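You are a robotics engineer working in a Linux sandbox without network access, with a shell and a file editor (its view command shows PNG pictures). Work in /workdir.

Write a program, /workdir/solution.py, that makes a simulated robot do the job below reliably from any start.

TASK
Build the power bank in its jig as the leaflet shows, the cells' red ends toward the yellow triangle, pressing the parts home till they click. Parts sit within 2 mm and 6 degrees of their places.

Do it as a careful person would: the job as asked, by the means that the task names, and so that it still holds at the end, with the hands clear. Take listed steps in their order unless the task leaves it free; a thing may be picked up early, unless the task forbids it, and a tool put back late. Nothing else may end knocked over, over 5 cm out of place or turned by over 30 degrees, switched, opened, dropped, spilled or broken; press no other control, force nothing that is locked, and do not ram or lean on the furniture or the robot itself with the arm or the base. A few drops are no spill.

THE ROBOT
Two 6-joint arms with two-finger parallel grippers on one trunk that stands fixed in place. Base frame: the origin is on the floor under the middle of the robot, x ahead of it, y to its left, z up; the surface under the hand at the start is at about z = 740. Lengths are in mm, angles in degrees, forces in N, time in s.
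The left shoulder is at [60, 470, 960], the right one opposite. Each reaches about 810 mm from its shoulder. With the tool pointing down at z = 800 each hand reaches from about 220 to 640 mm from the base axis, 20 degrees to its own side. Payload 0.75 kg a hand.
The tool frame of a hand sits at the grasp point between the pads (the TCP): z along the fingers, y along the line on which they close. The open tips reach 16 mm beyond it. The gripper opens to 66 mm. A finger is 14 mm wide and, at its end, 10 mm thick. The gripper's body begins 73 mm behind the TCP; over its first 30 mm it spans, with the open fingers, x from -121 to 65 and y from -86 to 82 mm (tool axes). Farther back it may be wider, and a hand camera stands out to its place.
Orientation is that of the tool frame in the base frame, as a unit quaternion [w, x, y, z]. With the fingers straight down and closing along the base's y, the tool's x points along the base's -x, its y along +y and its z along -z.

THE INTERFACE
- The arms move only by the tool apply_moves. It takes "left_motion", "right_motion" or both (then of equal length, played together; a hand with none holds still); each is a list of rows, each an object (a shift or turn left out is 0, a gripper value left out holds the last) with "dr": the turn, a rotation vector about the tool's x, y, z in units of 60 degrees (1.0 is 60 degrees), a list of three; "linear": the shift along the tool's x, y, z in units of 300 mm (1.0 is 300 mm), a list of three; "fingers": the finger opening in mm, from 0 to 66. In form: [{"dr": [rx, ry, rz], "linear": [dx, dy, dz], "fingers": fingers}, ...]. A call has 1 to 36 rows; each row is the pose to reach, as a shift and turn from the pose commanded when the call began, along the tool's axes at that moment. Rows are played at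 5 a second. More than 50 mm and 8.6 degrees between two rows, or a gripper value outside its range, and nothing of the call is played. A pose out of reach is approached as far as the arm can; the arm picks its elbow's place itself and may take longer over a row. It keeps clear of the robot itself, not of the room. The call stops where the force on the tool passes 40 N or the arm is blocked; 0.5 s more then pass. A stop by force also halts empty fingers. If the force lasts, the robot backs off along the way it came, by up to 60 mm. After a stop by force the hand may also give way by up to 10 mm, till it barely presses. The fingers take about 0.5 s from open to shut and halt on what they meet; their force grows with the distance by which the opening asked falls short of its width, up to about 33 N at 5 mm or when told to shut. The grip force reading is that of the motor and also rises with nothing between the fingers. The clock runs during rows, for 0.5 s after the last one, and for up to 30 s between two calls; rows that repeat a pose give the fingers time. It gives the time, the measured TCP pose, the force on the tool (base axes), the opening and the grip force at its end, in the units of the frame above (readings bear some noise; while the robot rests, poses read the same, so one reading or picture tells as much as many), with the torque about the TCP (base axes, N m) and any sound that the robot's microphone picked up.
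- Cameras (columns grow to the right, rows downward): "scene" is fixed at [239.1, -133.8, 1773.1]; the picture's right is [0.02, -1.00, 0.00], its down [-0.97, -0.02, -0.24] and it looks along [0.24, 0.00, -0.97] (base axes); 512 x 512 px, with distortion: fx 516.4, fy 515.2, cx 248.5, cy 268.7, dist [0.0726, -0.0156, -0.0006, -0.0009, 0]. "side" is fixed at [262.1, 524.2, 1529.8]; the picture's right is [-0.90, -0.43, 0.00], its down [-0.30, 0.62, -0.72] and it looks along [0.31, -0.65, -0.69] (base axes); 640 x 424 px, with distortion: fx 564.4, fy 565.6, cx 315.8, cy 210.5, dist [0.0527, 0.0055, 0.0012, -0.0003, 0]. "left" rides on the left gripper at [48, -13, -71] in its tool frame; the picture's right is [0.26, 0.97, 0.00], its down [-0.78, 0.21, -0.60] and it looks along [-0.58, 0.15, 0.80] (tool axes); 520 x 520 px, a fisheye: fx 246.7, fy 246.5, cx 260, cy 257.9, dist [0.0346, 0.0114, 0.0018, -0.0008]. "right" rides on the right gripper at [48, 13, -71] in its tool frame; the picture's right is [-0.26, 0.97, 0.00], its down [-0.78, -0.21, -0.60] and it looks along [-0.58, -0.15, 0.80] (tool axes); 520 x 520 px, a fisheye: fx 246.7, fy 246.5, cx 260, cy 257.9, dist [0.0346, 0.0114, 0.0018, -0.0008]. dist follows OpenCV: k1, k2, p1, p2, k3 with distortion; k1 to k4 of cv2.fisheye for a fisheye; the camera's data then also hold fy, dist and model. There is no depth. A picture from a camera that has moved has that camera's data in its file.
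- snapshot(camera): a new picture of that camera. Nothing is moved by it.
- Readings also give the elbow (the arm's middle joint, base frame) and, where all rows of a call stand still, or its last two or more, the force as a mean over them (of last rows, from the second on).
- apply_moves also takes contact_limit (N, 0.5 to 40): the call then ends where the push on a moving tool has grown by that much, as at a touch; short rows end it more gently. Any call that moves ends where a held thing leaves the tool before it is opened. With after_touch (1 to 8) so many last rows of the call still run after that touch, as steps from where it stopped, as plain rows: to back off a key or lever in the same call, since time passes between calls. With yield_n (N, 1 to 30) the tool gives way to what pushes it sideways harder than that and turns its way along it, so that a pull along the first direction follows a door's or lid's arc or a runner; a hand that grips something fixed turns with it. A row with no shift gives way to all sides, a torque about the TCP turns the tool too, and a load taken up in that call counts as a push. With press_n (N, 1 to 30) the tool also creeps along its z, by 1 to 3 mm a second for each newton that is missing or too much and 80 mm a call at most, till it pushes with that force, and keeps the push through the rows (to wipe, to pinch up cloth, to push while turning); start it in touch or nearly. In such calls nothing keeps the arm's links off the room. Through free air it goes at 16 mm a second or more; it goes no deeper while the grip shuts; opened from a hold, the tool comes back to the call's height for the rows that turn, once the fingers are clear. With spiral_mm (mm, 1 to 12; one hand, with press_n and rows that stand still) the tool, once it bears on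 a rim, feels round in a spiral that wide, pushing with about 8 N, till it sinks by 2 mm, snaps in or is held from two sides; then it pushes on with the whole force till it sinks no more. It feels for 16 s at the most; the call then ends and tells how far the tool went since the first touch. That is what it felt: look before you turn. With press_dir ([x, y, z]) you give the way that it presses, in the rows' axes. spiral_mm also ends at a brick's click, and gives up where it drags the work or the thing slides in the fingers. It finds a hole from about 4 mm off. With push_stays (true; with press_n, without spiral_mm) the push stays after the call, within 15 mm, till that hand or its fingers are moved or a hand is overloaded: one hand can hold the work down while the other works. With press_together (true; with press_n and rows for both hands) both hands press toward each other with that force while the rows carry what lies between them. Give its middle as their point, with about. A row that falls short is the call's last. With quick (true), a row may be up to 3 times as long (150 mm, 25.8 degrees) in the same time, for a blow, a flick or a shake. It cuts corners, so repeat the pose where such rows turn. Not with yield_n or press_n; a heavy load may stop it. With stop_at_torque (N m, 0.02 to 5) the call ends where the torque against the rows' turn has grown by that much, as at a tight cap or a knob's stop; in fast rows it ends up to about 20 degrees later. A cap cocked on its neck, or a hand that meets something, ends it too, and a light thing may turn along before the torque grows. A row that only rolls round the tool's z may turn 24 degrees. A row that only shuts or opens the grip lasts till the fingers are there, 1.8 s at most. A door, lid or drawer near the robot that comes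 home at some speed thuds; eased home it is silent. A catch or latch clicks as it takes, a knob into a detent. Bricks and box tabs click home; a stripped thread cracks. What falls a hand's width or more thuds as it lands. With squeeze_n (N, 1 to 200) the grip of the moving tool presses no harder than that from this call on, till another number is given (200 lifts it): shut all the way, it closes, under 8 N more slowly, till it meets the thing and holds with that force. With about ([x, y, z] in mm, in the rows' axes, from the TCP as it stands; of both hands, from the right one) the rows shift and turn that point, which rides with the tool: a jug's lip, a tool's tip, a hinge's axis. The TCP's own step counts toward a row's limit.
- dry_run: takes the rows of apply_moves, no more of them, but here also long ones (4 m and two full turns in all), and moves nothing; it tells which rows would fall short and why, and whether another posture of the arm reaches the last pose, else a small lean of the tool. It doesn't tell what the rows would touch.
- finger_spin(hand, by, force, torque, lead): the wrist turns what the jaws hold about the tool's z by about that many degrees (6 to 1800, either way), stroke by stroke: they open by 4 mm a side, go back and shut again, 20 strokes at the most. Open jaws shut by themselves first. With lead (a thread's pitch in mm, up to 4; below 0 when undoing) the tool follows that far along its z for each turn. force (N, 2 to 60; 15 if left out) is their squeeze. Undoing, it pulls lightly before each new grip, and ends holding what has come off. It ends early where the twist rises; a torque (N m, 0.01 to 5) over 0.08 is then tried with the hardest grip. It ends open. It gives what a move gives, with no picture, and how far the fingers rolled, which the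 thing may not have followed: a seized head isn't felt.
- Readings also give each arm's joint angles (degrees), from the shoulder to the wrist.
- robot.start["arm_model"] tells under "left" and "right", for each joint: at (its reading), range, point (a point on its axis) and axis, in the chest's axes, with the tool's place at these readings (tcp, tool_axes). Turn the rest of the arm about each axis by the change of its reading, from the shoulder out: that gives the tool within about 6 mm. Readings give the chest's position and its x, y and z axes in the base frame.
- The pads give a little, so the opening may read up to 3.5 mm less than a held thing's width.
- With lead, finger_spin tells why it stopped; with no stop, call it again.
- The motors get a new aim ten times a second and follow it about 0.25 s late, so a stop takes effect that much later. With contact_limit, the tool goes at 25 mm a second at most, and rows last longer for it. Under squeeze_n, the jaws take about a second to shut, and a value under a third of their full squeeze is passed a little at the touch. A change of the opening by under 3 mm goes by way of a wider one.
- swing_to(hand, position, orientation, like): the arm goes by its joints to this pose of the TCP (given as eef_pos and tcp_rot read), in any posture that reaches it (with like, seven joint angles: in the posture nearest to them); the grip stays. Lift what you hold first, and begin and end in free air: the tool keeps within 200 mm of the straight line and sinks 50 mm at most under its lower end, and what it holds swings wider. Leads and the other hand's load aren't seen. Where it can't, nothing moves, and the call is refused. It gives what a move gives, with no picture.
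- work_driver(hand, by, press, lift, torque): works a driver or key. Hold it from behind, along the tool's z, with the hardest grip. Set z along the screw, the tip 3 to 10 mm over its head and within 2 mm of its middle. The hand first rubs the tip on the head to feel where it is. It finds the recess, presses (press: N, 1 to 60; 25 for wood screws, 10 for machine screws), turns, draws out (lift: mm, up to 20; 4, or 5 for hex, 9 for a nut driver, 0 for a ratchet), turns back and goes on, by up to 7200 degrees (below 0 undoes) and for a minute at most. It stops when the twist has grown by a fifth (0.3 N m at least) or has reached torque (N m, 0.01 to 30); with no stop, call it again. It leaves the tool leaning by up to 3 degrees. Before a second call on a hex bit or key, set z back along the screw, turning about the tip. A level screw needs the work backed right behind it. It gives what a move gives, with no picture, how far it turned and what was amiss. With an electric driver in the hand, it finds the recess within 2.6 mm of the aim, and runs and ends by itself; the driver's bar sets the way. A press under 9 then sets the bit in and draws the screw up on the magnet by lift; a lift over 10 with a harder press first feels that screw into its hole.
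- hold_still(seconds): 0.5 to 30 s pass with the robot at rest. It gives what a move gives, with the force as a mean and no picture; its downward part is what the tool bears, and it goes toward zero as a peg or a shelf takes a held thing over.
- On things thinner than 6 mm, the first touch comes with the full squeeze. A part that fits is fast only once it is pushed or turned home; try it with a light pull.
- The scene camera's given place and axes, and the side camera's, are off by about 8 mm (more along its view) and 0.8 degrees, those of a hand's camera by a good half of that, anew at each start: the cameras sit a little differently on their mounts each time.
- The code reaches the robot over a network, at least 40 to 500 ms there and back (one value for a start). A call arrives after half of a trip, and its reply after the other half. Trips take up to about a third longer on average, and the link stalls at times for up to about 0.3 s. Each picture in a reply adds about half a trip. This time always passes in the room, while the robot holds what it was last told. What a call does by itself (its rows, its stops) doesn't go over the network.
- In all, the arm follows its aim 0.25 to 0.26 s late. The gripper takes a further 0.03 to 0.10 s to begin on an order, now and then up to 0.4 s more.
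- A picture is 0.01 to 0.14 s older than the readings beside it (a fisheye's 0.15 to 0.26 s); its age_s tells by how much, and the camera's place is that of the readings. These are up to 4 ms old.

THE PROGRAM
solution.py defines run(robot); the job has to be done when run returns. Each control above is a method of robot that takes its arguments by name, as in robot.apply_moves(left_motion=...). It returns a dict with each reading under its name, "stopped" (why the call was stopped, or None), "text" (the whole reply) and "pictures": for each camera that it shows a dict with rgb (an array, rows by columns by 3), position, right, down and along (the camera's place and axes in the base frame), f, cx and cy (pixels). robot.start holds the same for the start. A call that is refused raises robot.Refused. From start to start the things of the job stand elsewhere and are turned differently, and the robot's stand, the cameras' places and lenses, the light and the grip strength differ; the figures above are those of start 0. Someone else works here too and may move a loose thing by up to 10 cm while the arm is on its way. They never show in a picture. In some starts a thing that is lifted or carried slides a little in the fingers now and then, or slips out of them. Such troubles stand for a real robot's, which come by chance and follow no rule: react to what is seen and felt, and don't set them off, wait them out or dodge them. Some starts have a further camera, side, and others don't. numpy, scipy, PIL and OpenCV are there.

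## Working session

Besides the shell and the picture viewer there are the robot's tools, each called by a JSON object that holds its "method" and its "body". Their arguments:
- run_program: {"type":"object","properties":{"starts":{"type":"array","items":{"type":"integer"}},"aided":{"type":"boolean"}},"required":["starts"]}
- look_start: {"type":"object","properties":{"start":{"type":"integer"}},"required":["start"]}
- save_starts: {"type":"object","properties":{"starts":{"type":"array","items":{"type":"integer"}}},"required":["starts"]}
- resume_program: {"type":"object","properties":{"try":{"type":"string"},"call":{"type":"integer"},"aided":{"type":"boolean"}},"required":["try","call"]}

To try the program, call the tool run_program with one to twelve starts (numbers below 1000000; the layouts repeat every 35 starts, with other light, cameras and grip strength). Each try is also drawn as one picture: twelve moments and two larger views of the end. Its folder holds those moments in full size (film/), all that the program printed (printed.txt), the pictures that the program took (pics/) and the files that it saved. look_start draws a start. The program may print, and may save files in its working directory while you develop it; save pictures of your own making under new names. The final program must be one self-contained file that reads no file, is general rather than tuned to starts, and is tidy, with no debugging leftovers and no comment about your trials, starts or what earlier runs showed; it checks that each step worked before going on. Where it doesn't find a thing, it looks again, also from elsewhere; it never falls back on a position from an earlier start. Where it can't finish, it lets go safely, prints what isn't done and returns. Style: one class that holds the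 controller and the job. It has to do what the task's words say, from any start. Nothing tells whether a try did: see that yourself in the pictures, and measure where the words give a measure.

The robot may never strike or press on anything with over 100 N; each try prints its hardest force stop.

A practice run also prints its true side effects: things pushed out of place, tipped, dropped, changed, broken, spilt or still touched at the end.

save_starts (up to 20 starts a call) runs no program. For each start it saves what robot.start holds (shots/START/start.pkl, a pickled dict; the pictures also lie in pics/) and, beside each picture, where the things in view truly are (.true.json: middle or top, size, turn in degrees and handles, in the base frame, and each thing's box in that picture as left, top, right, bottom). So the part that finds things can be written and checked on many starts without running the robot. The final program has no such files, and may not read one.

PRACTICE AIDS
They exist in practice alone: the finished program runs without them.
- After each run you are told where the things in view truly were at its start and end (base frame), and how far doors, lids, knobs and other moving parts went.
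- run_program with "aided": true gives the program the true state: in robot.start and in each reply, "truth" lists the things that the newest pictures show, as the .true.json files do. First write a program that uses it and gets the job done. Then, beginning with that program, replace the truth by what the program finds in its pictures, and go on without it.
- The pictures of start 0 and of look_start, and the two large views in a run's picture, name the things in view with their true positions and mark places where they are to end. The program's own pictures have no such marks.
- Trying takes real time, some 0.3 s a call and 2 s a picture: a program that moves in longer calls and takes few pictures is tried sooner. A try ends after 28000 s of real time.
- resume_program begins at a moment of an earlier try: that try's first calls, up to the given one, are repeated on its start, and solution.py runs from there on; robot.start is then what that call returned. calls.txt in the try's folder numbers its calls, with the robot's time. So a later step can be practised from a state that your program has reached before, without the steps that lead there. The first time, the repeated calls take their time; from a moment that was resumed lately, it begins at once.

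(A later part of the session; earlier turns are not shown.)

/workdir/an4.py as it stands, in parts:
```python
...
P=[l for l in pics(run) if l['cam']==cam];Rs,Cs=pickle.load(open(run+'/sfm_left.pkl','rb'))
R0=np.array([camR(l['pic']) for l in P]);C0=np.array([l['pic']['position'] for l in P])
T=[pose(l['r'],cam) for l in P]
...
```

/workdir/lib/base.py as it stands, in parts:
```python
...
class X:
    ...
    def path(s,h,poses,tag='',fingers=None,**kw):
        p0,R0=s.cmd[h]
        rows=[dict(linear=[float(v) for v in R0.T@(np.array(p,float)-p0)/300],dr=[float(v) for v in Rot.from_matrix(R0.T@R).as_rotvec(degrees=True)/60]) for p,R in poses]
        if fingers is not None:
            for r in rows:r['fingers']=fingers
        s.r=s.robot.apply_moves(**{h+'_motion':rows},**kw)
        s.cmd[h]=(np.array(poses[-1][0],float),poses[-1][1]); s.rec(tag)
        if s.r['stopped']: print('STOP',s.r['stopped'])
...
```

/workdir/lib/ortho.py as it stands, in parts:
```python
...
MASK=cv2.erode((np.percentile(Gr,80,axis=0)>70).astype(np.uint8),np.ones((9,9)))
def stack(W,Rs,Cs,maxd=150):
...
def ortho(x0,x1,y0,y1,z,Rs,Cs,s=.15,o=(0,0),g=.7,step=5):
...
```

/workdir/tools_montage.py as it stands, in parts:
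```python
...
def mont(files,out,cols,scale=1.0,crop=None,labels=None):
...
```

View /workdir/v/a.png

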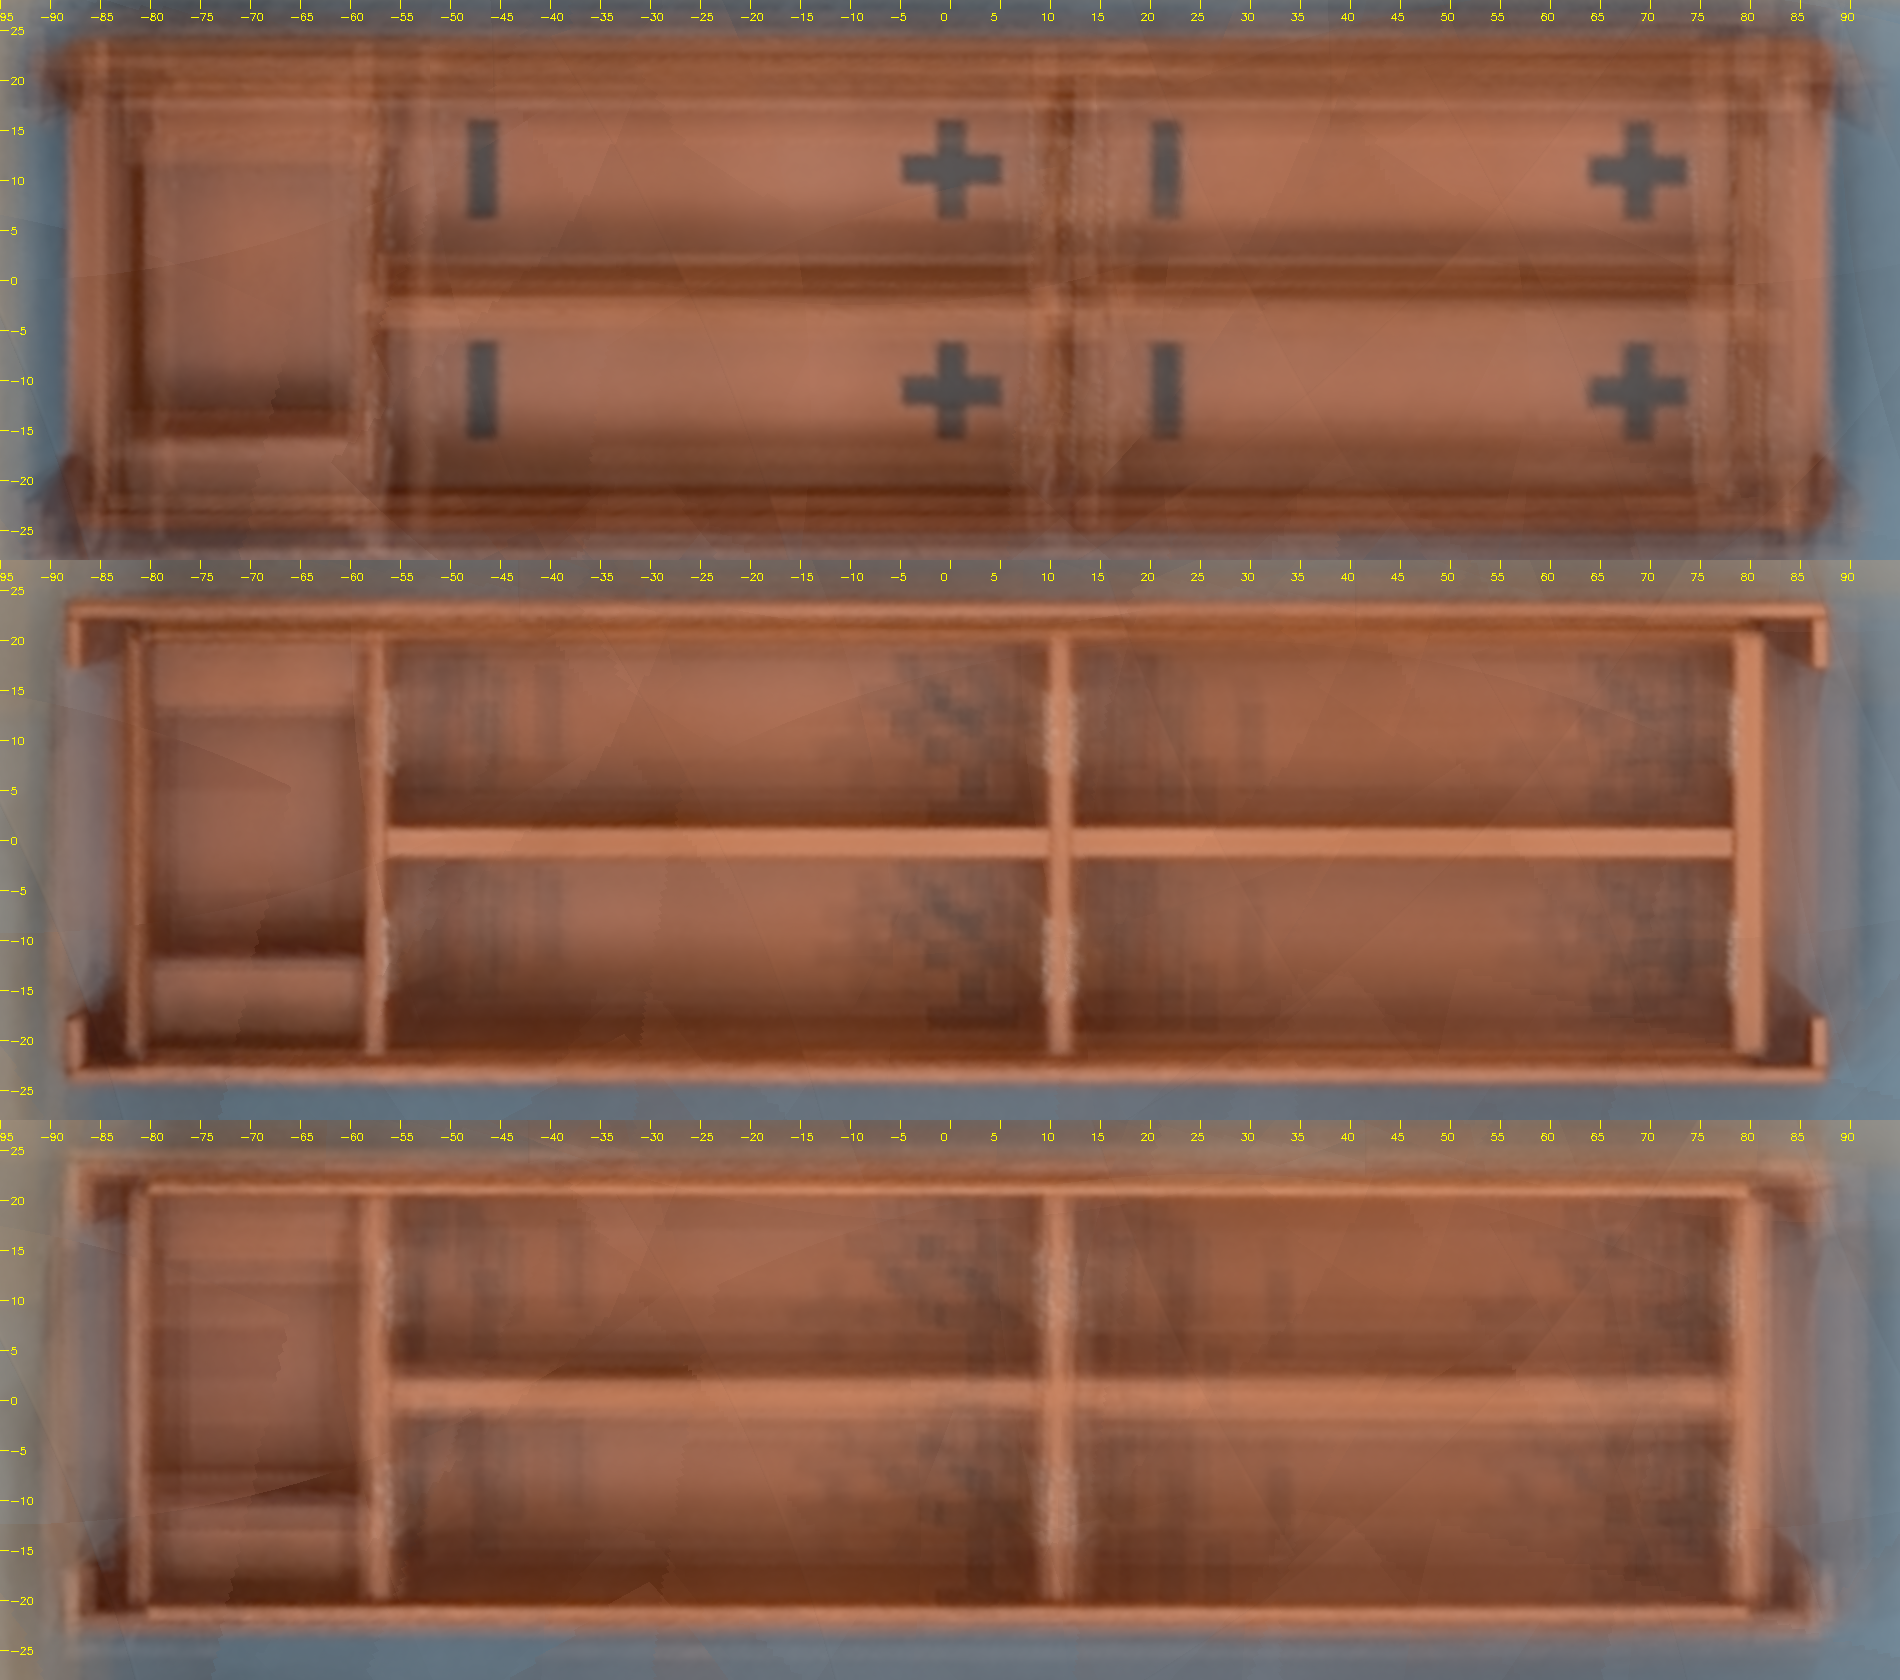

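```bash
cd /workdir
mkdir -p src; cat > src/a_head.py <<'E'
"""Builds the power bank in its jig.

Every part is described by a few convex solids. Their edges are fitted to the
pictures of the hand cameras, which gives the place of a part, its seat in the
fingers and the place of the jig. The same fits calibrate the arms. The joints'
friction is compensated in joint space.

Lengths are in mm; poses are 4 x 4 matrices; angles are in radians unless a
function says otherwise.
"""
from itertools import product
from types import SimpleNamespace as Record

import cv2
import numpy as np
from scipy.spatial import ConvexHull

cv2.setNumThreads(1)

DEG = np.pi / 180
UP = np.array([0.0, 0.0, 1.0])
TABLE = 740.0


# ---------------------------------------------------------------- rigid poses

def shift(x=0.0, y=0.0, z=0.0):
    pose = np.eye(4)
    pose[:3, 3] = x, y, z
    return pose


def twist(step):
    """The pose that turns by the rotation vector step[3:] and shifts by step[:3]."""
    pose = shift(*step[:3])
    pose[:3, :3] = cv2.Rodrigues(np.array(step[3:], float))[0]
    return pose


def turn(x=0.0, y=0.0, z=0.0):
    """The pose that turns by a rotation vector given in degrees."""
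    return twist([0, 0, 0, x * DEG, y * DEG, z * DEG])


def untwist(pose):
    rot = pose[:3, :3]
    axis = np.array([rot[2, 1] - rot[1, 2], rot[0, 2] - rot[2, 0], rot[1, 0] - rot[0, 1]]) / 2
    sine, cosine = np.linalg.norm(axis), (np.trace(rot) - 1) / 2
    if cosine < -0.99:
        return np.r_[pose[:3, 3], cv2.Rodrigues(rot)[0].ravel()]
    return np.r_[pose[:3, 3], axis * np.arctan2(sine, cosine) / max(sine, 1e-12)]


def inverse(pose):
    result = np.eye(4)
    result[:3, :3] = pose[:3, :3].T
    result[:3, 3] = -pose[:3, :3].T @ pose[:3, 3]
    return result


def apply(pose, points):
    return np.asarray(points, float) @ pose[:3, :3].T + pose[:3, 3]


def unit(vectors):
    return vectors / np.maximum(np.linalg.norm(vectors, axis=-1, keepdims=True), 1e-12)


def heading(pose):
    """The direction of a pose's x axis on the table, in degrees."""
    return np.arctan2(pose[1, 0], pose[0, 0]) / DEG


def spread(*sigmas):
    """Standard deviations of three shifts in mm and three turns in degrees."""
    return np.array(sigmas, float) * [1, 1, 1, DEG, DEG, DEG]


E
cat > src/b_solids.py <<'E'
# --------------------------------------------------------------------- solids

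def box(x0, x1, y0, y1, z0, z1):
    return np.array(list(product((x0, x1), (y0, y1), (z0, z1))), float)


def slab(length, width, z0, z1, radius=0.0):
    """A centred block whose upright edges may be rounded."""
    if not radius:
        return box(-length / 2, length / 2, -width / 2, width / 2, z0, z1)
    return np.array([(sx * (length / 2 - radius + radius * np.cos(a)),
                      sy * (width / 2 - radius + radius * np.sin(a)), z)
                     for sx, sy, z in product((1, -1), (1, -1), (z0, z1))
                     for a in np.linspace(0, np.pi / 2, 5)])


def rod(*rings, axis=2, at=(0, 0, 0)):
    """A solid of revolution from rings, each a radius and a place along the axis."""
    angles = np.arange(20) * np.pi / 10
    points = np.array([(1.008 * r * np.cos(a), 1.008 * r * np.sin(a), z)
                       for r, z in rings for a in angles])
    return np.roll(points, axis + 1, axis=1) + at


def mirrored(points, *axes):
    copies = [np.array(points, float)]
    for axis in axes:
        copies += [copy * np.where(np.arange(3) == axis, -1, 1) for copy in copies]
    return copies


def shape(*groups):
    """Faces and edges of convex solids; a group is a colour followed by corner lists."""
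    planes, colours, starts, edges, solids = [], [], [], [], []
    for colour, *members in groups:
        for corners in members:
            hull = ConvexHull(corners)
            faces = []
            for plane in hull.equations:
                if not any(np.abs(plane - face).max() < 1e-5 for face in faces):
                    faces.append(plane)
            faces = np.array(faces)
            lies_on = np.abs(corners @ faces[:, :3].T + faces[:, 3]) < 1e-5
            shared = lies_on.T.astype(int) @ lies_on
            for i, j in zip(*np.nonzero(np.triu(shared >= 2, 1))):
                ends = corners[lies_on[:, i] & lies_on[:, j]]
                edges.append([ends[0], ends[-1], faces[i, :3], faces[j, :3]])
            starts.append(len(planes))
            planes += list(faces)
            colours += [colour] * len(faces)
            solids.append(corners)
    corners = np.vstack(solids)
    return Record(planes=np.array(planes, np.float32), colours=np.array(colours, float),
                  starts=np.array(starts), edges=np.array(edges), solids=solids,
                  low=corners.min(0), high=corners.max(0))


E
cat > src/d_vision.py <<'E'
# --------------------------------------------------------------------- vision

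OPPONENT = np.array([[0.3, 0.3, 0.3], [0.9, -0.9, 0.0], [0.5, 0.5, -1.0]], np.float32)


def camera_pose(picture):
    left, _, right = np.linalg.svd(np.array([picture[k] for k in ("right", "down", "along")], float).T)
    pose = shift(*picture["position"])
    pose[:3, :3] = left @ right
    return pose


def view_of(picture):
    """A picture with its lens and the pose of its camera."""
    rgb = np.ascontiguousarray(picture["rgb"][..., :3])
    return Record(rgb=rgb, tones=rgb.astype(np.float32) @ OPPONENT.T, pose=camera_pose(picture),
                  fisheye=picture.get("model") == "fisheye",
                  dist=np.r_[picture.get("dist", []), np.zeros(5)][:5],
                  focal=np.array([picture["f"], picture.get("fy", picture["f"])], float),
                  centre=np.array([picture["cx"], picture["cy"]], float),
                  usable=np.ones(rgb.shape[:2], np.uint8), fingers=[])


def project(view, points):
    """The pixels of points in the base frame."""
    local = (points - view.pose[:3, 3]) @ view.pose[:3, :3]
    k = view.dist
    if view.fisheye:
        radius = np.hypot(local[..., 0], local[..., 1]) + 1e-9
        angle = np.arctan2(radius, local[..., 2])
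        square = np.minimum(angle * angle, 2.5)
        bent = angle * (1 + square * (k[0] + square * (k[1] + square * (k[2] + square * k[3]))))
        flat = local[..., :2] * (bent / radius)[..., None]
    else:
        depth = np.maximum(local[..., 2], 1.0)
        x, y = local[..., 0] / depth, local[..., 1] / depth
        square = np.minimum(x * x + y * y, 1.5)
        scale = 1 + square * (k[0] + square * (k[1] + square * k[4]))
        flat = np.stack([x * scale + 2 * k[2] * x * y + k[3] * (square + 2 * x * x),
                         y * scale + k[2] * (square + 2 * y * y) + 2 * k[3] * x * y], -1)
    return flat * view.focal + view.centre


def sample(image, pixels, mode=cv2.INTER_LINEAR):
    """An image's values at a two-dimensional array of pixels."""
    return cv2.remap(image, pixels.astype(np.float32), None, mode)


def in_sight(view, pixels):
    return sample(view.usable, pixels[None], cv2.INTER_NEAREST)[0] > 0


def body(model, pose):
    return Record(model=model, pose=pose)


def cast(bodies, origin, rays):
    """The depth, shaded colour and index of the body that each ray meets first."""
    depth = np.full(len(rays), np.inf)
    colour = np.zeros((len(rays), 3))
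    owner = np.full(len(rays), -1)
    for index, thing in enumerate(bodies):
        model, rot = thing.model, thing.pose[:3, :3]
        start, along = (origin - thing.pose[:3, 3]) @ rot, rays @ rot + 1e-9
        first, second = (model.low - start) / along, (model.high - start) / along
        enter, leave = np.minimum(first, second).max(1), np.maximum(first, second).min(1)
        near = np.flatnonzero((enter <= leave + 1e-3) & (leave > 0) & (enter < depth))
        height = (model.planes[:, :3] @ start + model.planes[:, 3]).astype(np.float32)[:, None]
        for begin in range(0, len(near), 2000):
            chosen = near[begin:begin + 2000]
            slope = model.planes[:, :3] @ along[chosen].T.astype(np.float32)
            slope[slope == 0] = 1e-9
            reach = -height / slope
            entries = np.where(slope < 0, reach, np.float32(-1))
            enter = np.maximum.reduceat(entries, model.starts)
            leave = np.minimum.reduceat(np.where(slope > 0, reach, np.float32(1e9)), model.starts)
            enter = np.where((enter < leave) & (enter > 0), enter, np.inf).min(0)
            hit = enter < depth[chosen]
            face = np.abs(entries[:, hit] - enter[hit]).argmin(0)
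            light = 0.62 + 0.38 * np.clip(model.planes[face, :3] @ rot[2], -0.3, 1)
            chosen = chosen[hit]
            depth[chosen], owner[chosen] = enter[hit], index
            colour[chosen] = model.colours[face] * light[:, None]
    return depth, colour, owner


def outline(view, group, others, spacing=3.0):
    """Points on the visible edges of a group of bodies, with the contrast expected there."""
    origin = view.pose[:3, 3]
    points, tangents = [], []
    for thing in group:
        edges = thing.model.edges @ thing.pose[:3, :3].T
        first, last = edges[:, 0] + thing.pose[:3, 3], edges[:, 1] + thing.pose[:3, 3]
        facing = np.einsum("ijk,ik->ij", edges[:, 2:], origin - first) > 0
        crease = np.einsum("ij,ij->i", edges[:, 2], edges[:, 3]) < 0.85
        drawn = (facing[:, 0] != facing[:, 1]) | (crease & facing[:, 0])
        first, last = first[drawn], last[drawn]
        length = np.linalg.norm(project(view, last) - project(view, first), axis=1)
        count = np.where(length > 0.8, np.clip(np.round(length / spacing), 1, 70), 0).astype(int)
        edge = np.repeat(np.arange(len(count)), count)
        part = (np.arange(len(edge)) - np.repeat(np.cumsum(count) - count, count) + 0.5) / count[edge]
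        points.append(first[edge] + part[:, None] * (last - first)[edge])
        tangents.append(unit(last - first)[edge])
    points, tangents = np.vstack(points), np.vstack(tangents)
    if len(points):
        seen = in_sight(view, project(view, points))
        points, tangents = points[seen], tangents[seen]
    bodies = group + others + view.fingers
    distance = np.linalg.norm(points - origin, axis=1)
    rays = (points - origin) / distance[:, None]
    aside = unit(np.cross(rays, tangents)) / view.focal[0]
    seen = cast(bodies, origin, rays)[0] > distance - 0.15
    points, tangents, rays, aside = points[seen], tangents[seen], rays[seen], aside[seen]
    _, colour, owner = cast(bodies, origin, np.vstack([rays + 0.8 * aside, rays - 0.8 * aside]))
    colour, owner = colour.reshape(2, -1, 3), owner.reshape(2, -1)
    contrast = (colour[0] - colour[1]) @ OPPONENT.T
    strength = np.linalg.norm(contrast, axis=1)
    keep = (strength > 7) & (owner >= 0).all(0) & (owner < len(group)).any(0)
    return Record(points=points[keep], tangents=tangents[keep], contrast=unit(contrast[keep]),
                  weight=np.minimum(strength[keep] / 45, 1.0), view=view)


def edge_normals(edges, motion):
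    """The pixels of moved edge points and the directions across their edges."""
    view = edges.view
    points, tangents = apply(motion, edges.points), edges.tangents @ motion[:3, :3].T
    pixels = project(view, points)
    along = unit(project(view, points + 0.1 * tangents) - pixels)
    return pixels, along, np.stack([-along[:, 1], along[:, 0]], 1)


def edge_response(change, contrast):
    """How well changes of tone agree with the expected contrast, from 0 to 1."""
    agreed = np.maximum((change * contrast).sum(-1), 0)
    return agreed * agreed / ((np.linalg.norm(change, axis=-1) + 1e-3) * (agreed + 14))


def probe(edges, motion, reach):
    """For each edge point, the three best edges in the picture within reach pixels."""
    pixels, along, across = edge_normals(edges, motion)
    steps = np.arange(-2 * reach - 3, 2 * reach + 4) / 2
    line = pixels[:, None] + steps[:, None] * across[:, None]
    profile = sum(sample(edges.view.tones, line + side * along[:, None]) for side in (-1, 0, 1)) / 3
    change = (profile[:, 4:] + profile[:, 3:-1] - profile[:, 1:-3] - profile[:, :-4]) / 1.5
    slope = (change * edges.contrast[:, None]).sum(-1)
    before, middle, after = slope[:, :-2], slope[:, 1:-1], slope[:, 2:]
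    quality = edge_response(change, edges.contrast[:, None])[:, 1:-1]
    quality = quality * ((middle >= before) & (middle > after) & (middle > 3))
    place = steps[3:-3] + 0.25 * (after - before) / np.maximum(2 * middle - before - after, 1e-6)
    best = np.argsort(-quality, axis=1)[:, :3]
    return Record(pixels=pixels, across=across, place=np.take_along_axis(place, best, 1),
                  quality=np.take_along_axis(quality, best, 1))


def best_slide(edges, reach):
    """The shift in the base frame, across the line of sight, that best lays edges on the picture."""
    view = edges.view
    pick = np.unique(np.linspace(0, len(edges.points) - 1, 220).astype(int))
    points, weight = edges.points[pick], edges.weight[pick]
    pixels, _, across = (values[pick] for values in edge_normals(edges, np.eye(4)))
    middle = np.average(points, 0, np.linalg.norm(points - view.pose[:3, 3], axis=1) ** -2)
    sight = middle - view.pose[:3, 3]
    size = np.linalg.norm(sight) / view.focal[0]
    first = unit(np.cross(sight, view.pose[:3, 1]))
    axes = np.array([first, unit(np.cross(sight, first))]) * size
    flow = np.stack([project(view, points + axis) - pixels for axis in axes], 1)
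    stride = max(1.0, reach / size / 18)
    steps = np.arange(-reach / size, reach / size + 1e-6, stride)
    grid = np.array([step for step in product(steps, steps) if np.hypot(*step) <= reach / size] or [(0, 0)])
    moved = pixels[:, None] + grid @ flow
    aside = (0.7 + 0.6 * stride) * across[:, None]
    change = sample(view.tones, moved + aside) - sample(view.tones, moved - aside)
    score = weight @ edge_response(change, edges.contrast[pick, None])
    score *= 1 - 0.1 * (grid ** 2).sum(1) * (size / reach) ** 2
    return grid[score.argmax()] @ axes


def edge_slopes(edges, motion, across, handle):
    """How far each point moves across its edge for the six motions of the handle frame."""
    points = apply(motion, edges.points)
    pixels = project(edges.view, points)
    gradient = np.stack([((project(edges.view, points + 0.05 * axis) - pixels) * across).sum(1) / 0.05
                         for axis in handle[:3, :3].T], 1)
    return np.hstack([gradient, np.cross(apply(inverse(handle), points), gradient)])


def matches(found, offset, width):
    """The distance to the likeliest edge of each point, and the trust it deserves."""
    errors = found.place - offset[:, None]
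    trust = found.quality / (1 + (errors / width) ** 2) ** 2
    best = trust.argmax(1)[:, None]
    return np.take_along_axis(errors, best, 1)[:, 0], np.take_along_axis(trust, best, 1)[:, 0]


def fit(views, group, others, handle, sigma, search=0.0, reaches=(6, 3, 2), start=None):
    """Moves a group of bodies onto its edges in the views.

    The motion is sought in the frame handle, where sigma tells how far it may be expected
    to go. search is how far to look for the group first. The result holds the motion, the
    share of the edges that was found, and what the pictures alone tell about the motion.
    """
    def motion_of(values):
        return handle @ twist(values) @ inverse(handle)

    def traced(values):
        moved = [body(thing.model, motion_of(values) @ thing.pose) for thing in group]
        sets = [outline(view, moved, others) for view in views]
        return [edges for edges in sets if len(edges.points) >= 8], inverse(motion_of(values))

    step = np.zeros(6) if start is None else np.array(start, float)
    result = Record(motion=np.eye(4), step=step, score=0.0, count=0, handle=handle,
                    information=np.zeros((6, 6)), pull=np.zeros(6))
    sets, back = traced(step)
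    if sets and search:
        step[:3] += best_slide(sets[-1], search) @ handle[:3, :3]
        sets, back = traced(step)
    for stage, reach in enumerate(reaches):
        if stage == len(reaches) - 1 and stage:
            sets, back = traced(step)
        if not sets:
            return result
        found = [probe(edges, motion_of(step) @ back, reach) for edges in sets]
        for width in (0.7 * reach, 0.5 * reach, 0.4 * reach, 0.35 * reach):
            information, pull, agreed, total = np.zeros((6, 6)), np.zeros(6), 0.0, 0.0
            motion = motion_of(step) @ back
            for edges, hits in zip(sets, found):
                offset = ((project(edges.view, apply(motion, edges.points)) - hits.pixels) * hits.across).sum(1)
                errors, trust = matches(hits, offset, width)
                slopes = edge_slopes(edges, motion, hits.across, shift(*(handle[:3, :3] @ step[:3])) @ handle)
                weight = trust * edges.weight / (0.3 + 0.5 * width ** 2)
                information += slopes.T @ (slopes * weight[:, None])
                pull += slopes.T @ (weight * errors)
                agreed += edges.weight @ np.minimum(matches(hits, offset, 1.5)[1] / 0.6, 1)
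                total += edges.weight.sum()
            step = step + np.linalg.solve(information + np.diag(sigma ** -2.0), pull - step / sigma ** 2)
    result.motion, result.step, result.score, result.count = motion_of(step), step, agreed / total, total
    result.information, result.pull = information, step / sigma ** 2
    return result


E
cat > lib/pm.py <<'E'
# parametric models for measuring
import sys;sys.path.insert(0,'/workdir')
exec(open('/workdir/src/a_head.py').read()+open('/workdir/src/b_solids.py').read()+open('/workdir/src/d_vision.py').read())
WOOD,BLUE,ORANGE,DARK,GREY,WHITE,YELLOW,BLACK=(205,165,115),(85,125,155),(190,100,55),(72,78,88),(92,93,95),(215,210,198),(205,170,35),(42,41,42)
FLOOR=(150,75,45);GREEN=(70,135,70);RED=(200,40,35);SILVER=(175,175,178);NAVY=(40,65,130)
PAR=dict(
jig=dict(L=114,W=42,h=10,rx=83.5,ry=16.5,rz=18,gx0=88.4,gx1=95.5,gy0=24.4,gy1=31,ex=76,ey=11,gz=24,gc=21,cw=3,t0=96.5,t1=113,tw=12,tz=26.6),
lower=dict(f=2,wy=22.4,wz=10.5,ly0=20.7,ly1=22,lz=13.5,lx0=-80.5,lx1=80,sx=86.6,sy=17.7,a0=-82.2,a1=-80.6,az=11.5,b0=-58,b1=-56,bz=11,c0=10,c1=12.2,d0=78.3,d1=81.2,dz=10.5,m=1.4,mz=10,ey=12,ez=8,L=88,W=24,mn=-46.7,pl=0.2,pitch=68.3),
upper=dict(L=88,W=24,h=11,wx0=-78,wx1=-60.5,wy0=-5.5,wy1=19,bx0=-75,bx1=-63.5,by0=-19,by1=-8,t=2,sy=17.7),
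pcb=dict(L=11,W=20,h=1.6,fx=7.2,fy0=-4.5,fy1=17.8,fw=.9,fz=3,sy=-13,sr=2.5,sz=5),
indicator=dict(L=6,W=10,h=10,l=5,w=9),
panel=dict(t=3,W=17.4,h=18.6,tt=.9,tw=19.5,tz=18.6),
board=dict(L=150,W=140,h=5,r=8),
)
def groups(name,p):
    p=Record(**p)
    if name=='jig':
        end=np.vstack([box(p.gx0,p.gx1,p.ey,p.gy1,p.h,p.gc),box(p.gx0+p.cw,p.gx1,p.ey,p.gy1,p.gz,p.gz)[::2]])
        side=np.vstack([box(p.ex,p.gx0,p.gy0,p.gy1,p.h,p.gc),box(p.ex,p.gx0,p.gy0+p.cw,p.gy1,p.gz,p.gz)[::2]])
        return [(DARK,slab(2*p.L,2*p.W,0,p.h)),(GREY,slab(2*p.rx,2*p.ry,p.h,p.rz)),(WHITE,*mirrored(end,0,1),*mirrored(side,0,1)),
          (YELLOW,np.array([(x,y,z) for x,y in((p.t0,p.tw),(p.t0,-p.tw),(p.t1,0)) for z in(p.h,p.tz)]))]
    if name=='lower':
        marks=[b for d in(0,p.pitch) for m in (box(p.mn+d-1.5,p.mn+d+1.5,6,16,p.f,p.f+.05),box(p.pl+d-1.5,p.pl+d+1.5,6,16,p.f,p.f+.05),box(p.pl+d-5,p.pl+d+5,9.5,12.5,p.f,p.f+.05)) for b in mirrored(m,1)]
        return [(FLOOR,slab(2*p.L,2*p.wy,0,p.f),*mirrored(box(p.a1,p.b0,p.ey,p.ly0,p.f,p.ez),1)),(ORANGE,*mirrored(box(-p.L,p.L,p.wy,p.W,0,p.wz),1),*mirrored(box(p.lx0,p.lx1,p.ly0,p.ly1,p.f,p.lz),1),*mirrored(box(p.sx,p.L,p.sy,p.wy,p.f,p.wz),0,1),
          box(p.a0,p.a1,-p.ly0,p.ly0,p.f,p.az),box(p.b0,p.b1,-p.ly0,p.ly0,p.f,p.bz),box(p.c0,p.c1,-p.ly0,p.ly0,p.f,p.dz),box(p.d0,p.d1,-p.ly0,p.ly0,p.f,p.dz),box(p.b1,p.d0,-p.m,p.m,p.f,p.mz)),((55,50,48),*marks)]
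    if name=='upper':
        z0,z1=p.h-p.t,p.h
        return [(ORANGE,box(-p.L,p.wx0,-p.W,p.W,z0,z1),box(p.wx1,p.L,-p.W,p.W,z0,z1),box(p.wx0,p.wx1,p.wy1,p.W,z0,z1),box(p.wx0,p.wx1,p.by1,p.wy0,z0,z1),box(p.wx0,p.wx1,-p.W,p.by0,z0,z1),
          box(p.wx0,p.bx0,p.by0,p.by1,z0,z1),box(p.bx1,p.wx1,p.by0,p.by1,z0,z1),*mirrored(box(-p.L,p.L,22.4,p.W,0,z0),1),*mirrored(box(86.6,p.L,p.sy,22.4,0,z0),0,1))]
    if name=='pcb':
        return [(NAVY,slab(2*p.L,2*p.W,0,p.h)),((25,25,30),*mirrored(box(p.fx-p.fw,p.fx,p.fy0,p.fy1,p.h,p.fz),0),box(-p.fx,p.fx,p.fy0,p.fy0+p.fw,p.h,p.fz),box(-p.fx,p.fx,p.fy1-p.fw,p.fy1,p.h,p.fz)),(SILVER,rod((p.sr,p.h),(p.sr,p.sz),at=(0,p.sy,0)))]
    if name=='indicator':
        return [(WHITE,slab(2*p.L,2*p.W,0,p.h)),((60,60,62),slab(2*p.l,2*p.w,p.h,p.h+.05))]
    if name=='panel':
        return [(BLACK,slab(2*p.t,2*p.W,0,p.h),slab(2*p.tt,2*p.tw,0,p.tz))]
    if name=='board':
        return [(BLUE,slab(2*p.L,2*p.W,0,p.h,p.r))]
TABLEB=body(shape((WOOD,box(100,1000,-1200,1200,700,740))),np.eye(4))
def draw(view,bodies,others=(),c=None,span=None,n=560):
    import lib.dv as dv
    e=outline(view,list(bodies),list(others),1.2);px=project(view,e.points)
    if c is None: x0,y0=np.maximum(px.min(0)-12,0).astype(int);s=int(np.ptp(px,axis=0).max()+24)
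    else: s=span;x0,y0=(project(view,np.array(c,float))-s/2).astype(int)
    k=n/s;im=cv2.warpAffine(view.rgb[...,::-1],np.array([[k,0,-x0*k],[0,k,-y0*k]],float),(n,n),flags=cv2.INTER_CUBIC)
    im=(255*(im/255.)**.65).astype(np.uint8)
    for p in px:
        u,v=np.round((p-[x0,y0])*k).astype(int)
        if 0<=u<n-1 and 0<=v<n-1:im[v:v+2,u:u+2]=(0,255,0)
    return im
E
cat > meas.py <<'E'
from lib.pm import *
from lib.ortho import P,MASK,run,pickle,mont
np.set_printoptions(precision=2,suppress=True,linewidth=200)
Rs,Cs=pickle.load(open(run+'/sfmw2_left.pkl','rb'))
V=[]
for l,R,C in zip(P,Rs,Cs):
    v=view_of(l['pic']);v.pose[:3,:3]=R;v.pose[:3,3]=C;v.usable=MASK;v.tag=l['tag'];V.append(v)
POSE=dict(jig=shift(365,200,740),lower=shift(328,93,753),upper=shift(328,13,753),pcb=shift(480,93,753),indicator=shift(480,35,753),panel=shift(441,30,745)@turn(z=178),board=shift(380,-15,740))
FIX=dict(jig=[],lower=['f'],upper=['t'],pcb=['h'],indicator=[],panel=[],board=['h'])
def mk():return {n:body(shape(*groups(n,PAR[n])),POSE[n]) for n in POSE}
def corners(n,p):return np.vstack([c for g in groups(n,p) for c in g[1:]])
def paramfit(n,B,reach):
    keys=[k for k in PAR[n] if k not in FIX[n]];c0=corners(n,PAR[n]);T=POSE[n]
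    dC=np.stack([(corners(n,{**PAR[n],k:PAR[n][k]+1e-3})-c0)/1e-3 for k in keys],-1)
    E=B[n].model.edges
    ia=np.array([np.abs(c0-e).sum(1).argmin() for e in E[:,0]]);ib=np.array([np.abs(c0-e).sum(1).argmin() for e in E[:,1]])
    others=[B[k] for k in B if k!=n]+[TABLEB];rows=[]
    for v in V:
        e=outline(v,[B[n]],others,2.5)
        if len(e.points)<8:continue
        f=probe(e,np.eye(4),reach);S=edge_slopes(e,np.eye(4),f.across,T)
        q=apply(inverse(T),e.points);d=E[:,1]-E[:,0];t=np.clip(((q[:,None]-E[:,0])*d).sum(-1)/(d*d).sum(1),0,1)
        k=np.linalg.norm(E[:,0]+t[...,None]*d-q[:,None],axis=-1).argmin(1);t=t[np.arange(len(k)),k][:,None,None]
        rows.append((np.hstack([S,np.einsum('ni,nik->nk',S[:,:3],dC[ia[k]]*(1-t)+dC[ib[k]]*t)]),f.place,f.quality,e.weight))
    J,pl,qu,w=[np.concatenate(a) for a in zip(*rows)];x=np.zeros(J.shape[1]);sig=np.r_[spread(1,1,.02,.02 if n!='panel' else .3,.02 if n!='panel' else .3,1),np.full(len(keys),.7)]
    for width in np.array([.7,.6,.5,.4,.35,.35])*reach:
        er,tr=matches(Record(place=pl,quality=qu),J@x,width);W=tr*w*.3
        H=J.T@(J*W[:,None])+np.diag(sig**-2.);x+=np.linalg.solve(H,J.T@(W*er)-x/sig**2)
    POSE[n]=T@twist(x[:6])
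    for k,d in zip(keys,x[6:]):PAR[n][k]=round(float(PAR[n][k]+d),3)
    return np.median(abs(er[tr>.1])),dict(zip(keys,np.sqrt(np.diag(np.linalg.inv(H)))[6:]))
if __name__=='__main__':
  for it,reach in enumerate((5,4,3,3,2,2)):
    for n in POSE:
        m,sd=paramfit(n,mk(),reach)
        if it==5:print(n,'%.2f'%m,untwist(POSE[n])*[1,1,1,57.3,57.3,57.3],' '.join(f"{k}={v:.2f}"+('?' if sd.get(k,0)>.15 else '') for k,v in PAR[n].items()))
    if it in(1,3):
        B=mk();sc=[]
        for v in V:
            r=fit([v],list(B.values()),[TABLEB],v.pose,spread(.5,.5,.5,.3,.3,.3),reaches=(3,2));v.pose=inverse(r.motion)@v.pose;sc.append([*r.step*[1,1,1,57,57,57],r.score])
        print(np.std(sc,0),np.mean(sc,0))
  pickle.dump((PAR,POSE,[v.pose for v in V]),open('meas.pkl','wb'))
  B=mk();D={v.tag[3:]:v for v in V};ims=[]
  for n,t,c,s in(('jig','280_200_-60',(280,200,755),230),('jig','450_200_-120',(450,200,755),230),('lower','260_93_-120',(258,93,760),190),('pcb','480_93_-60',None,0),('indicator','441_30_0',None,0),('upper','up',None,0)):
    v=[v for v in V if v.tag[3:]==t][0];ims.append(draw(v,[B[n]],[B[k] for k in B if k!=n]+[TABLEB],c if n!='upper' else (258,13,764),s if n!='upper' else 170,n=640))
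  mont(ims,'v/a.png',3)
E
time python3 -W ignore meas.py
```

```text
[0.29 0.25 0.26 0.12 0.12 0.07 0.05] [ 0.05  0.09  0.01  0.06 -0.02 -0.01  0.81]
[0.1  0.07 0.06 0.03 0.03 0.02 0.04] [-0.01 -0.03  0.04  0.01  0.    0.    0.82]
jig 0.18 [364.69 199.83 740.02   0.1    0.12  -0.05] L=113.27 W=41.40 h=12.51 rx=83.78 ry=15.78 rz=19.35 gx0=88.38 gx1=94.38 gy0=24.41 gy1=30.36 ex=76.36 ey=12.37 gz=26.48 gc=23.71 cw=1.85 t0=95.96 t1=112.85? tw=12.02 tz=25.37
lower 0.16 [327.74  92.93 752.53   0.07   0.14  -0.07] f=2.00 wy=22.61 wz=11.17 ly0=20.60 ly1=21.82 lz=13.34 lx0=-79.92? lx1=79.95? sx=86.39 sy=17.52 a0=-81.55 a1=-80.40 az=11.71 b0=-57.95 b1=-56.10 bz=11.71 c0=9.95 c1=12.36 d0=78.50 d1=81.46 dz=11.83 m=1.45 mz=11.09 ey=13.01 ez=7.69? L=87.90 W=23.93 mn=-46.54 pl=0.46 pitch=68.47
upper 0.13 [327.64  13.01 752.94   0.01   0.09  -0.08] L=87.92 W=23.88 h=10.61 wx0=-75.52? wx1=-62.81 wy0=-3.54? wy1=17.24? bx0=-74.26? bx1=-64.06? by0=-17.02? by1=-7.01? t=2.00 sy=17.27?
pcb 0.35 [479.51  92.91 752.82  -0.    -0.     0.03] L=11.02 W=20.25 h=1.60 fx=7.15? fy0=-4.30? fy1=17.96? fw=1.15? fz=1.28? sy=-12.19 sr=1.84 sz=4.01?
indicator 0.22 [479.58  34.84 752.98   0.     0.    -0.03] L=6.01 W=9.99 h=8.71 l=5.08 w=9.05
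panel 0.22 [440.58  29.83 744.95   0.47   0.07 177.7 ] t=3.02 W=16.86 h=17.58 tt=0.80 tw=19.35 tz=18.25?
board 0.19 [379.43 -13.26 739.78  -0.12   0.15  -0.08] L=149.61 W=138.19 h=5.00 r=7.78?
real	0m43.232s
user	1m6.106s
sys	0m1.300s
```

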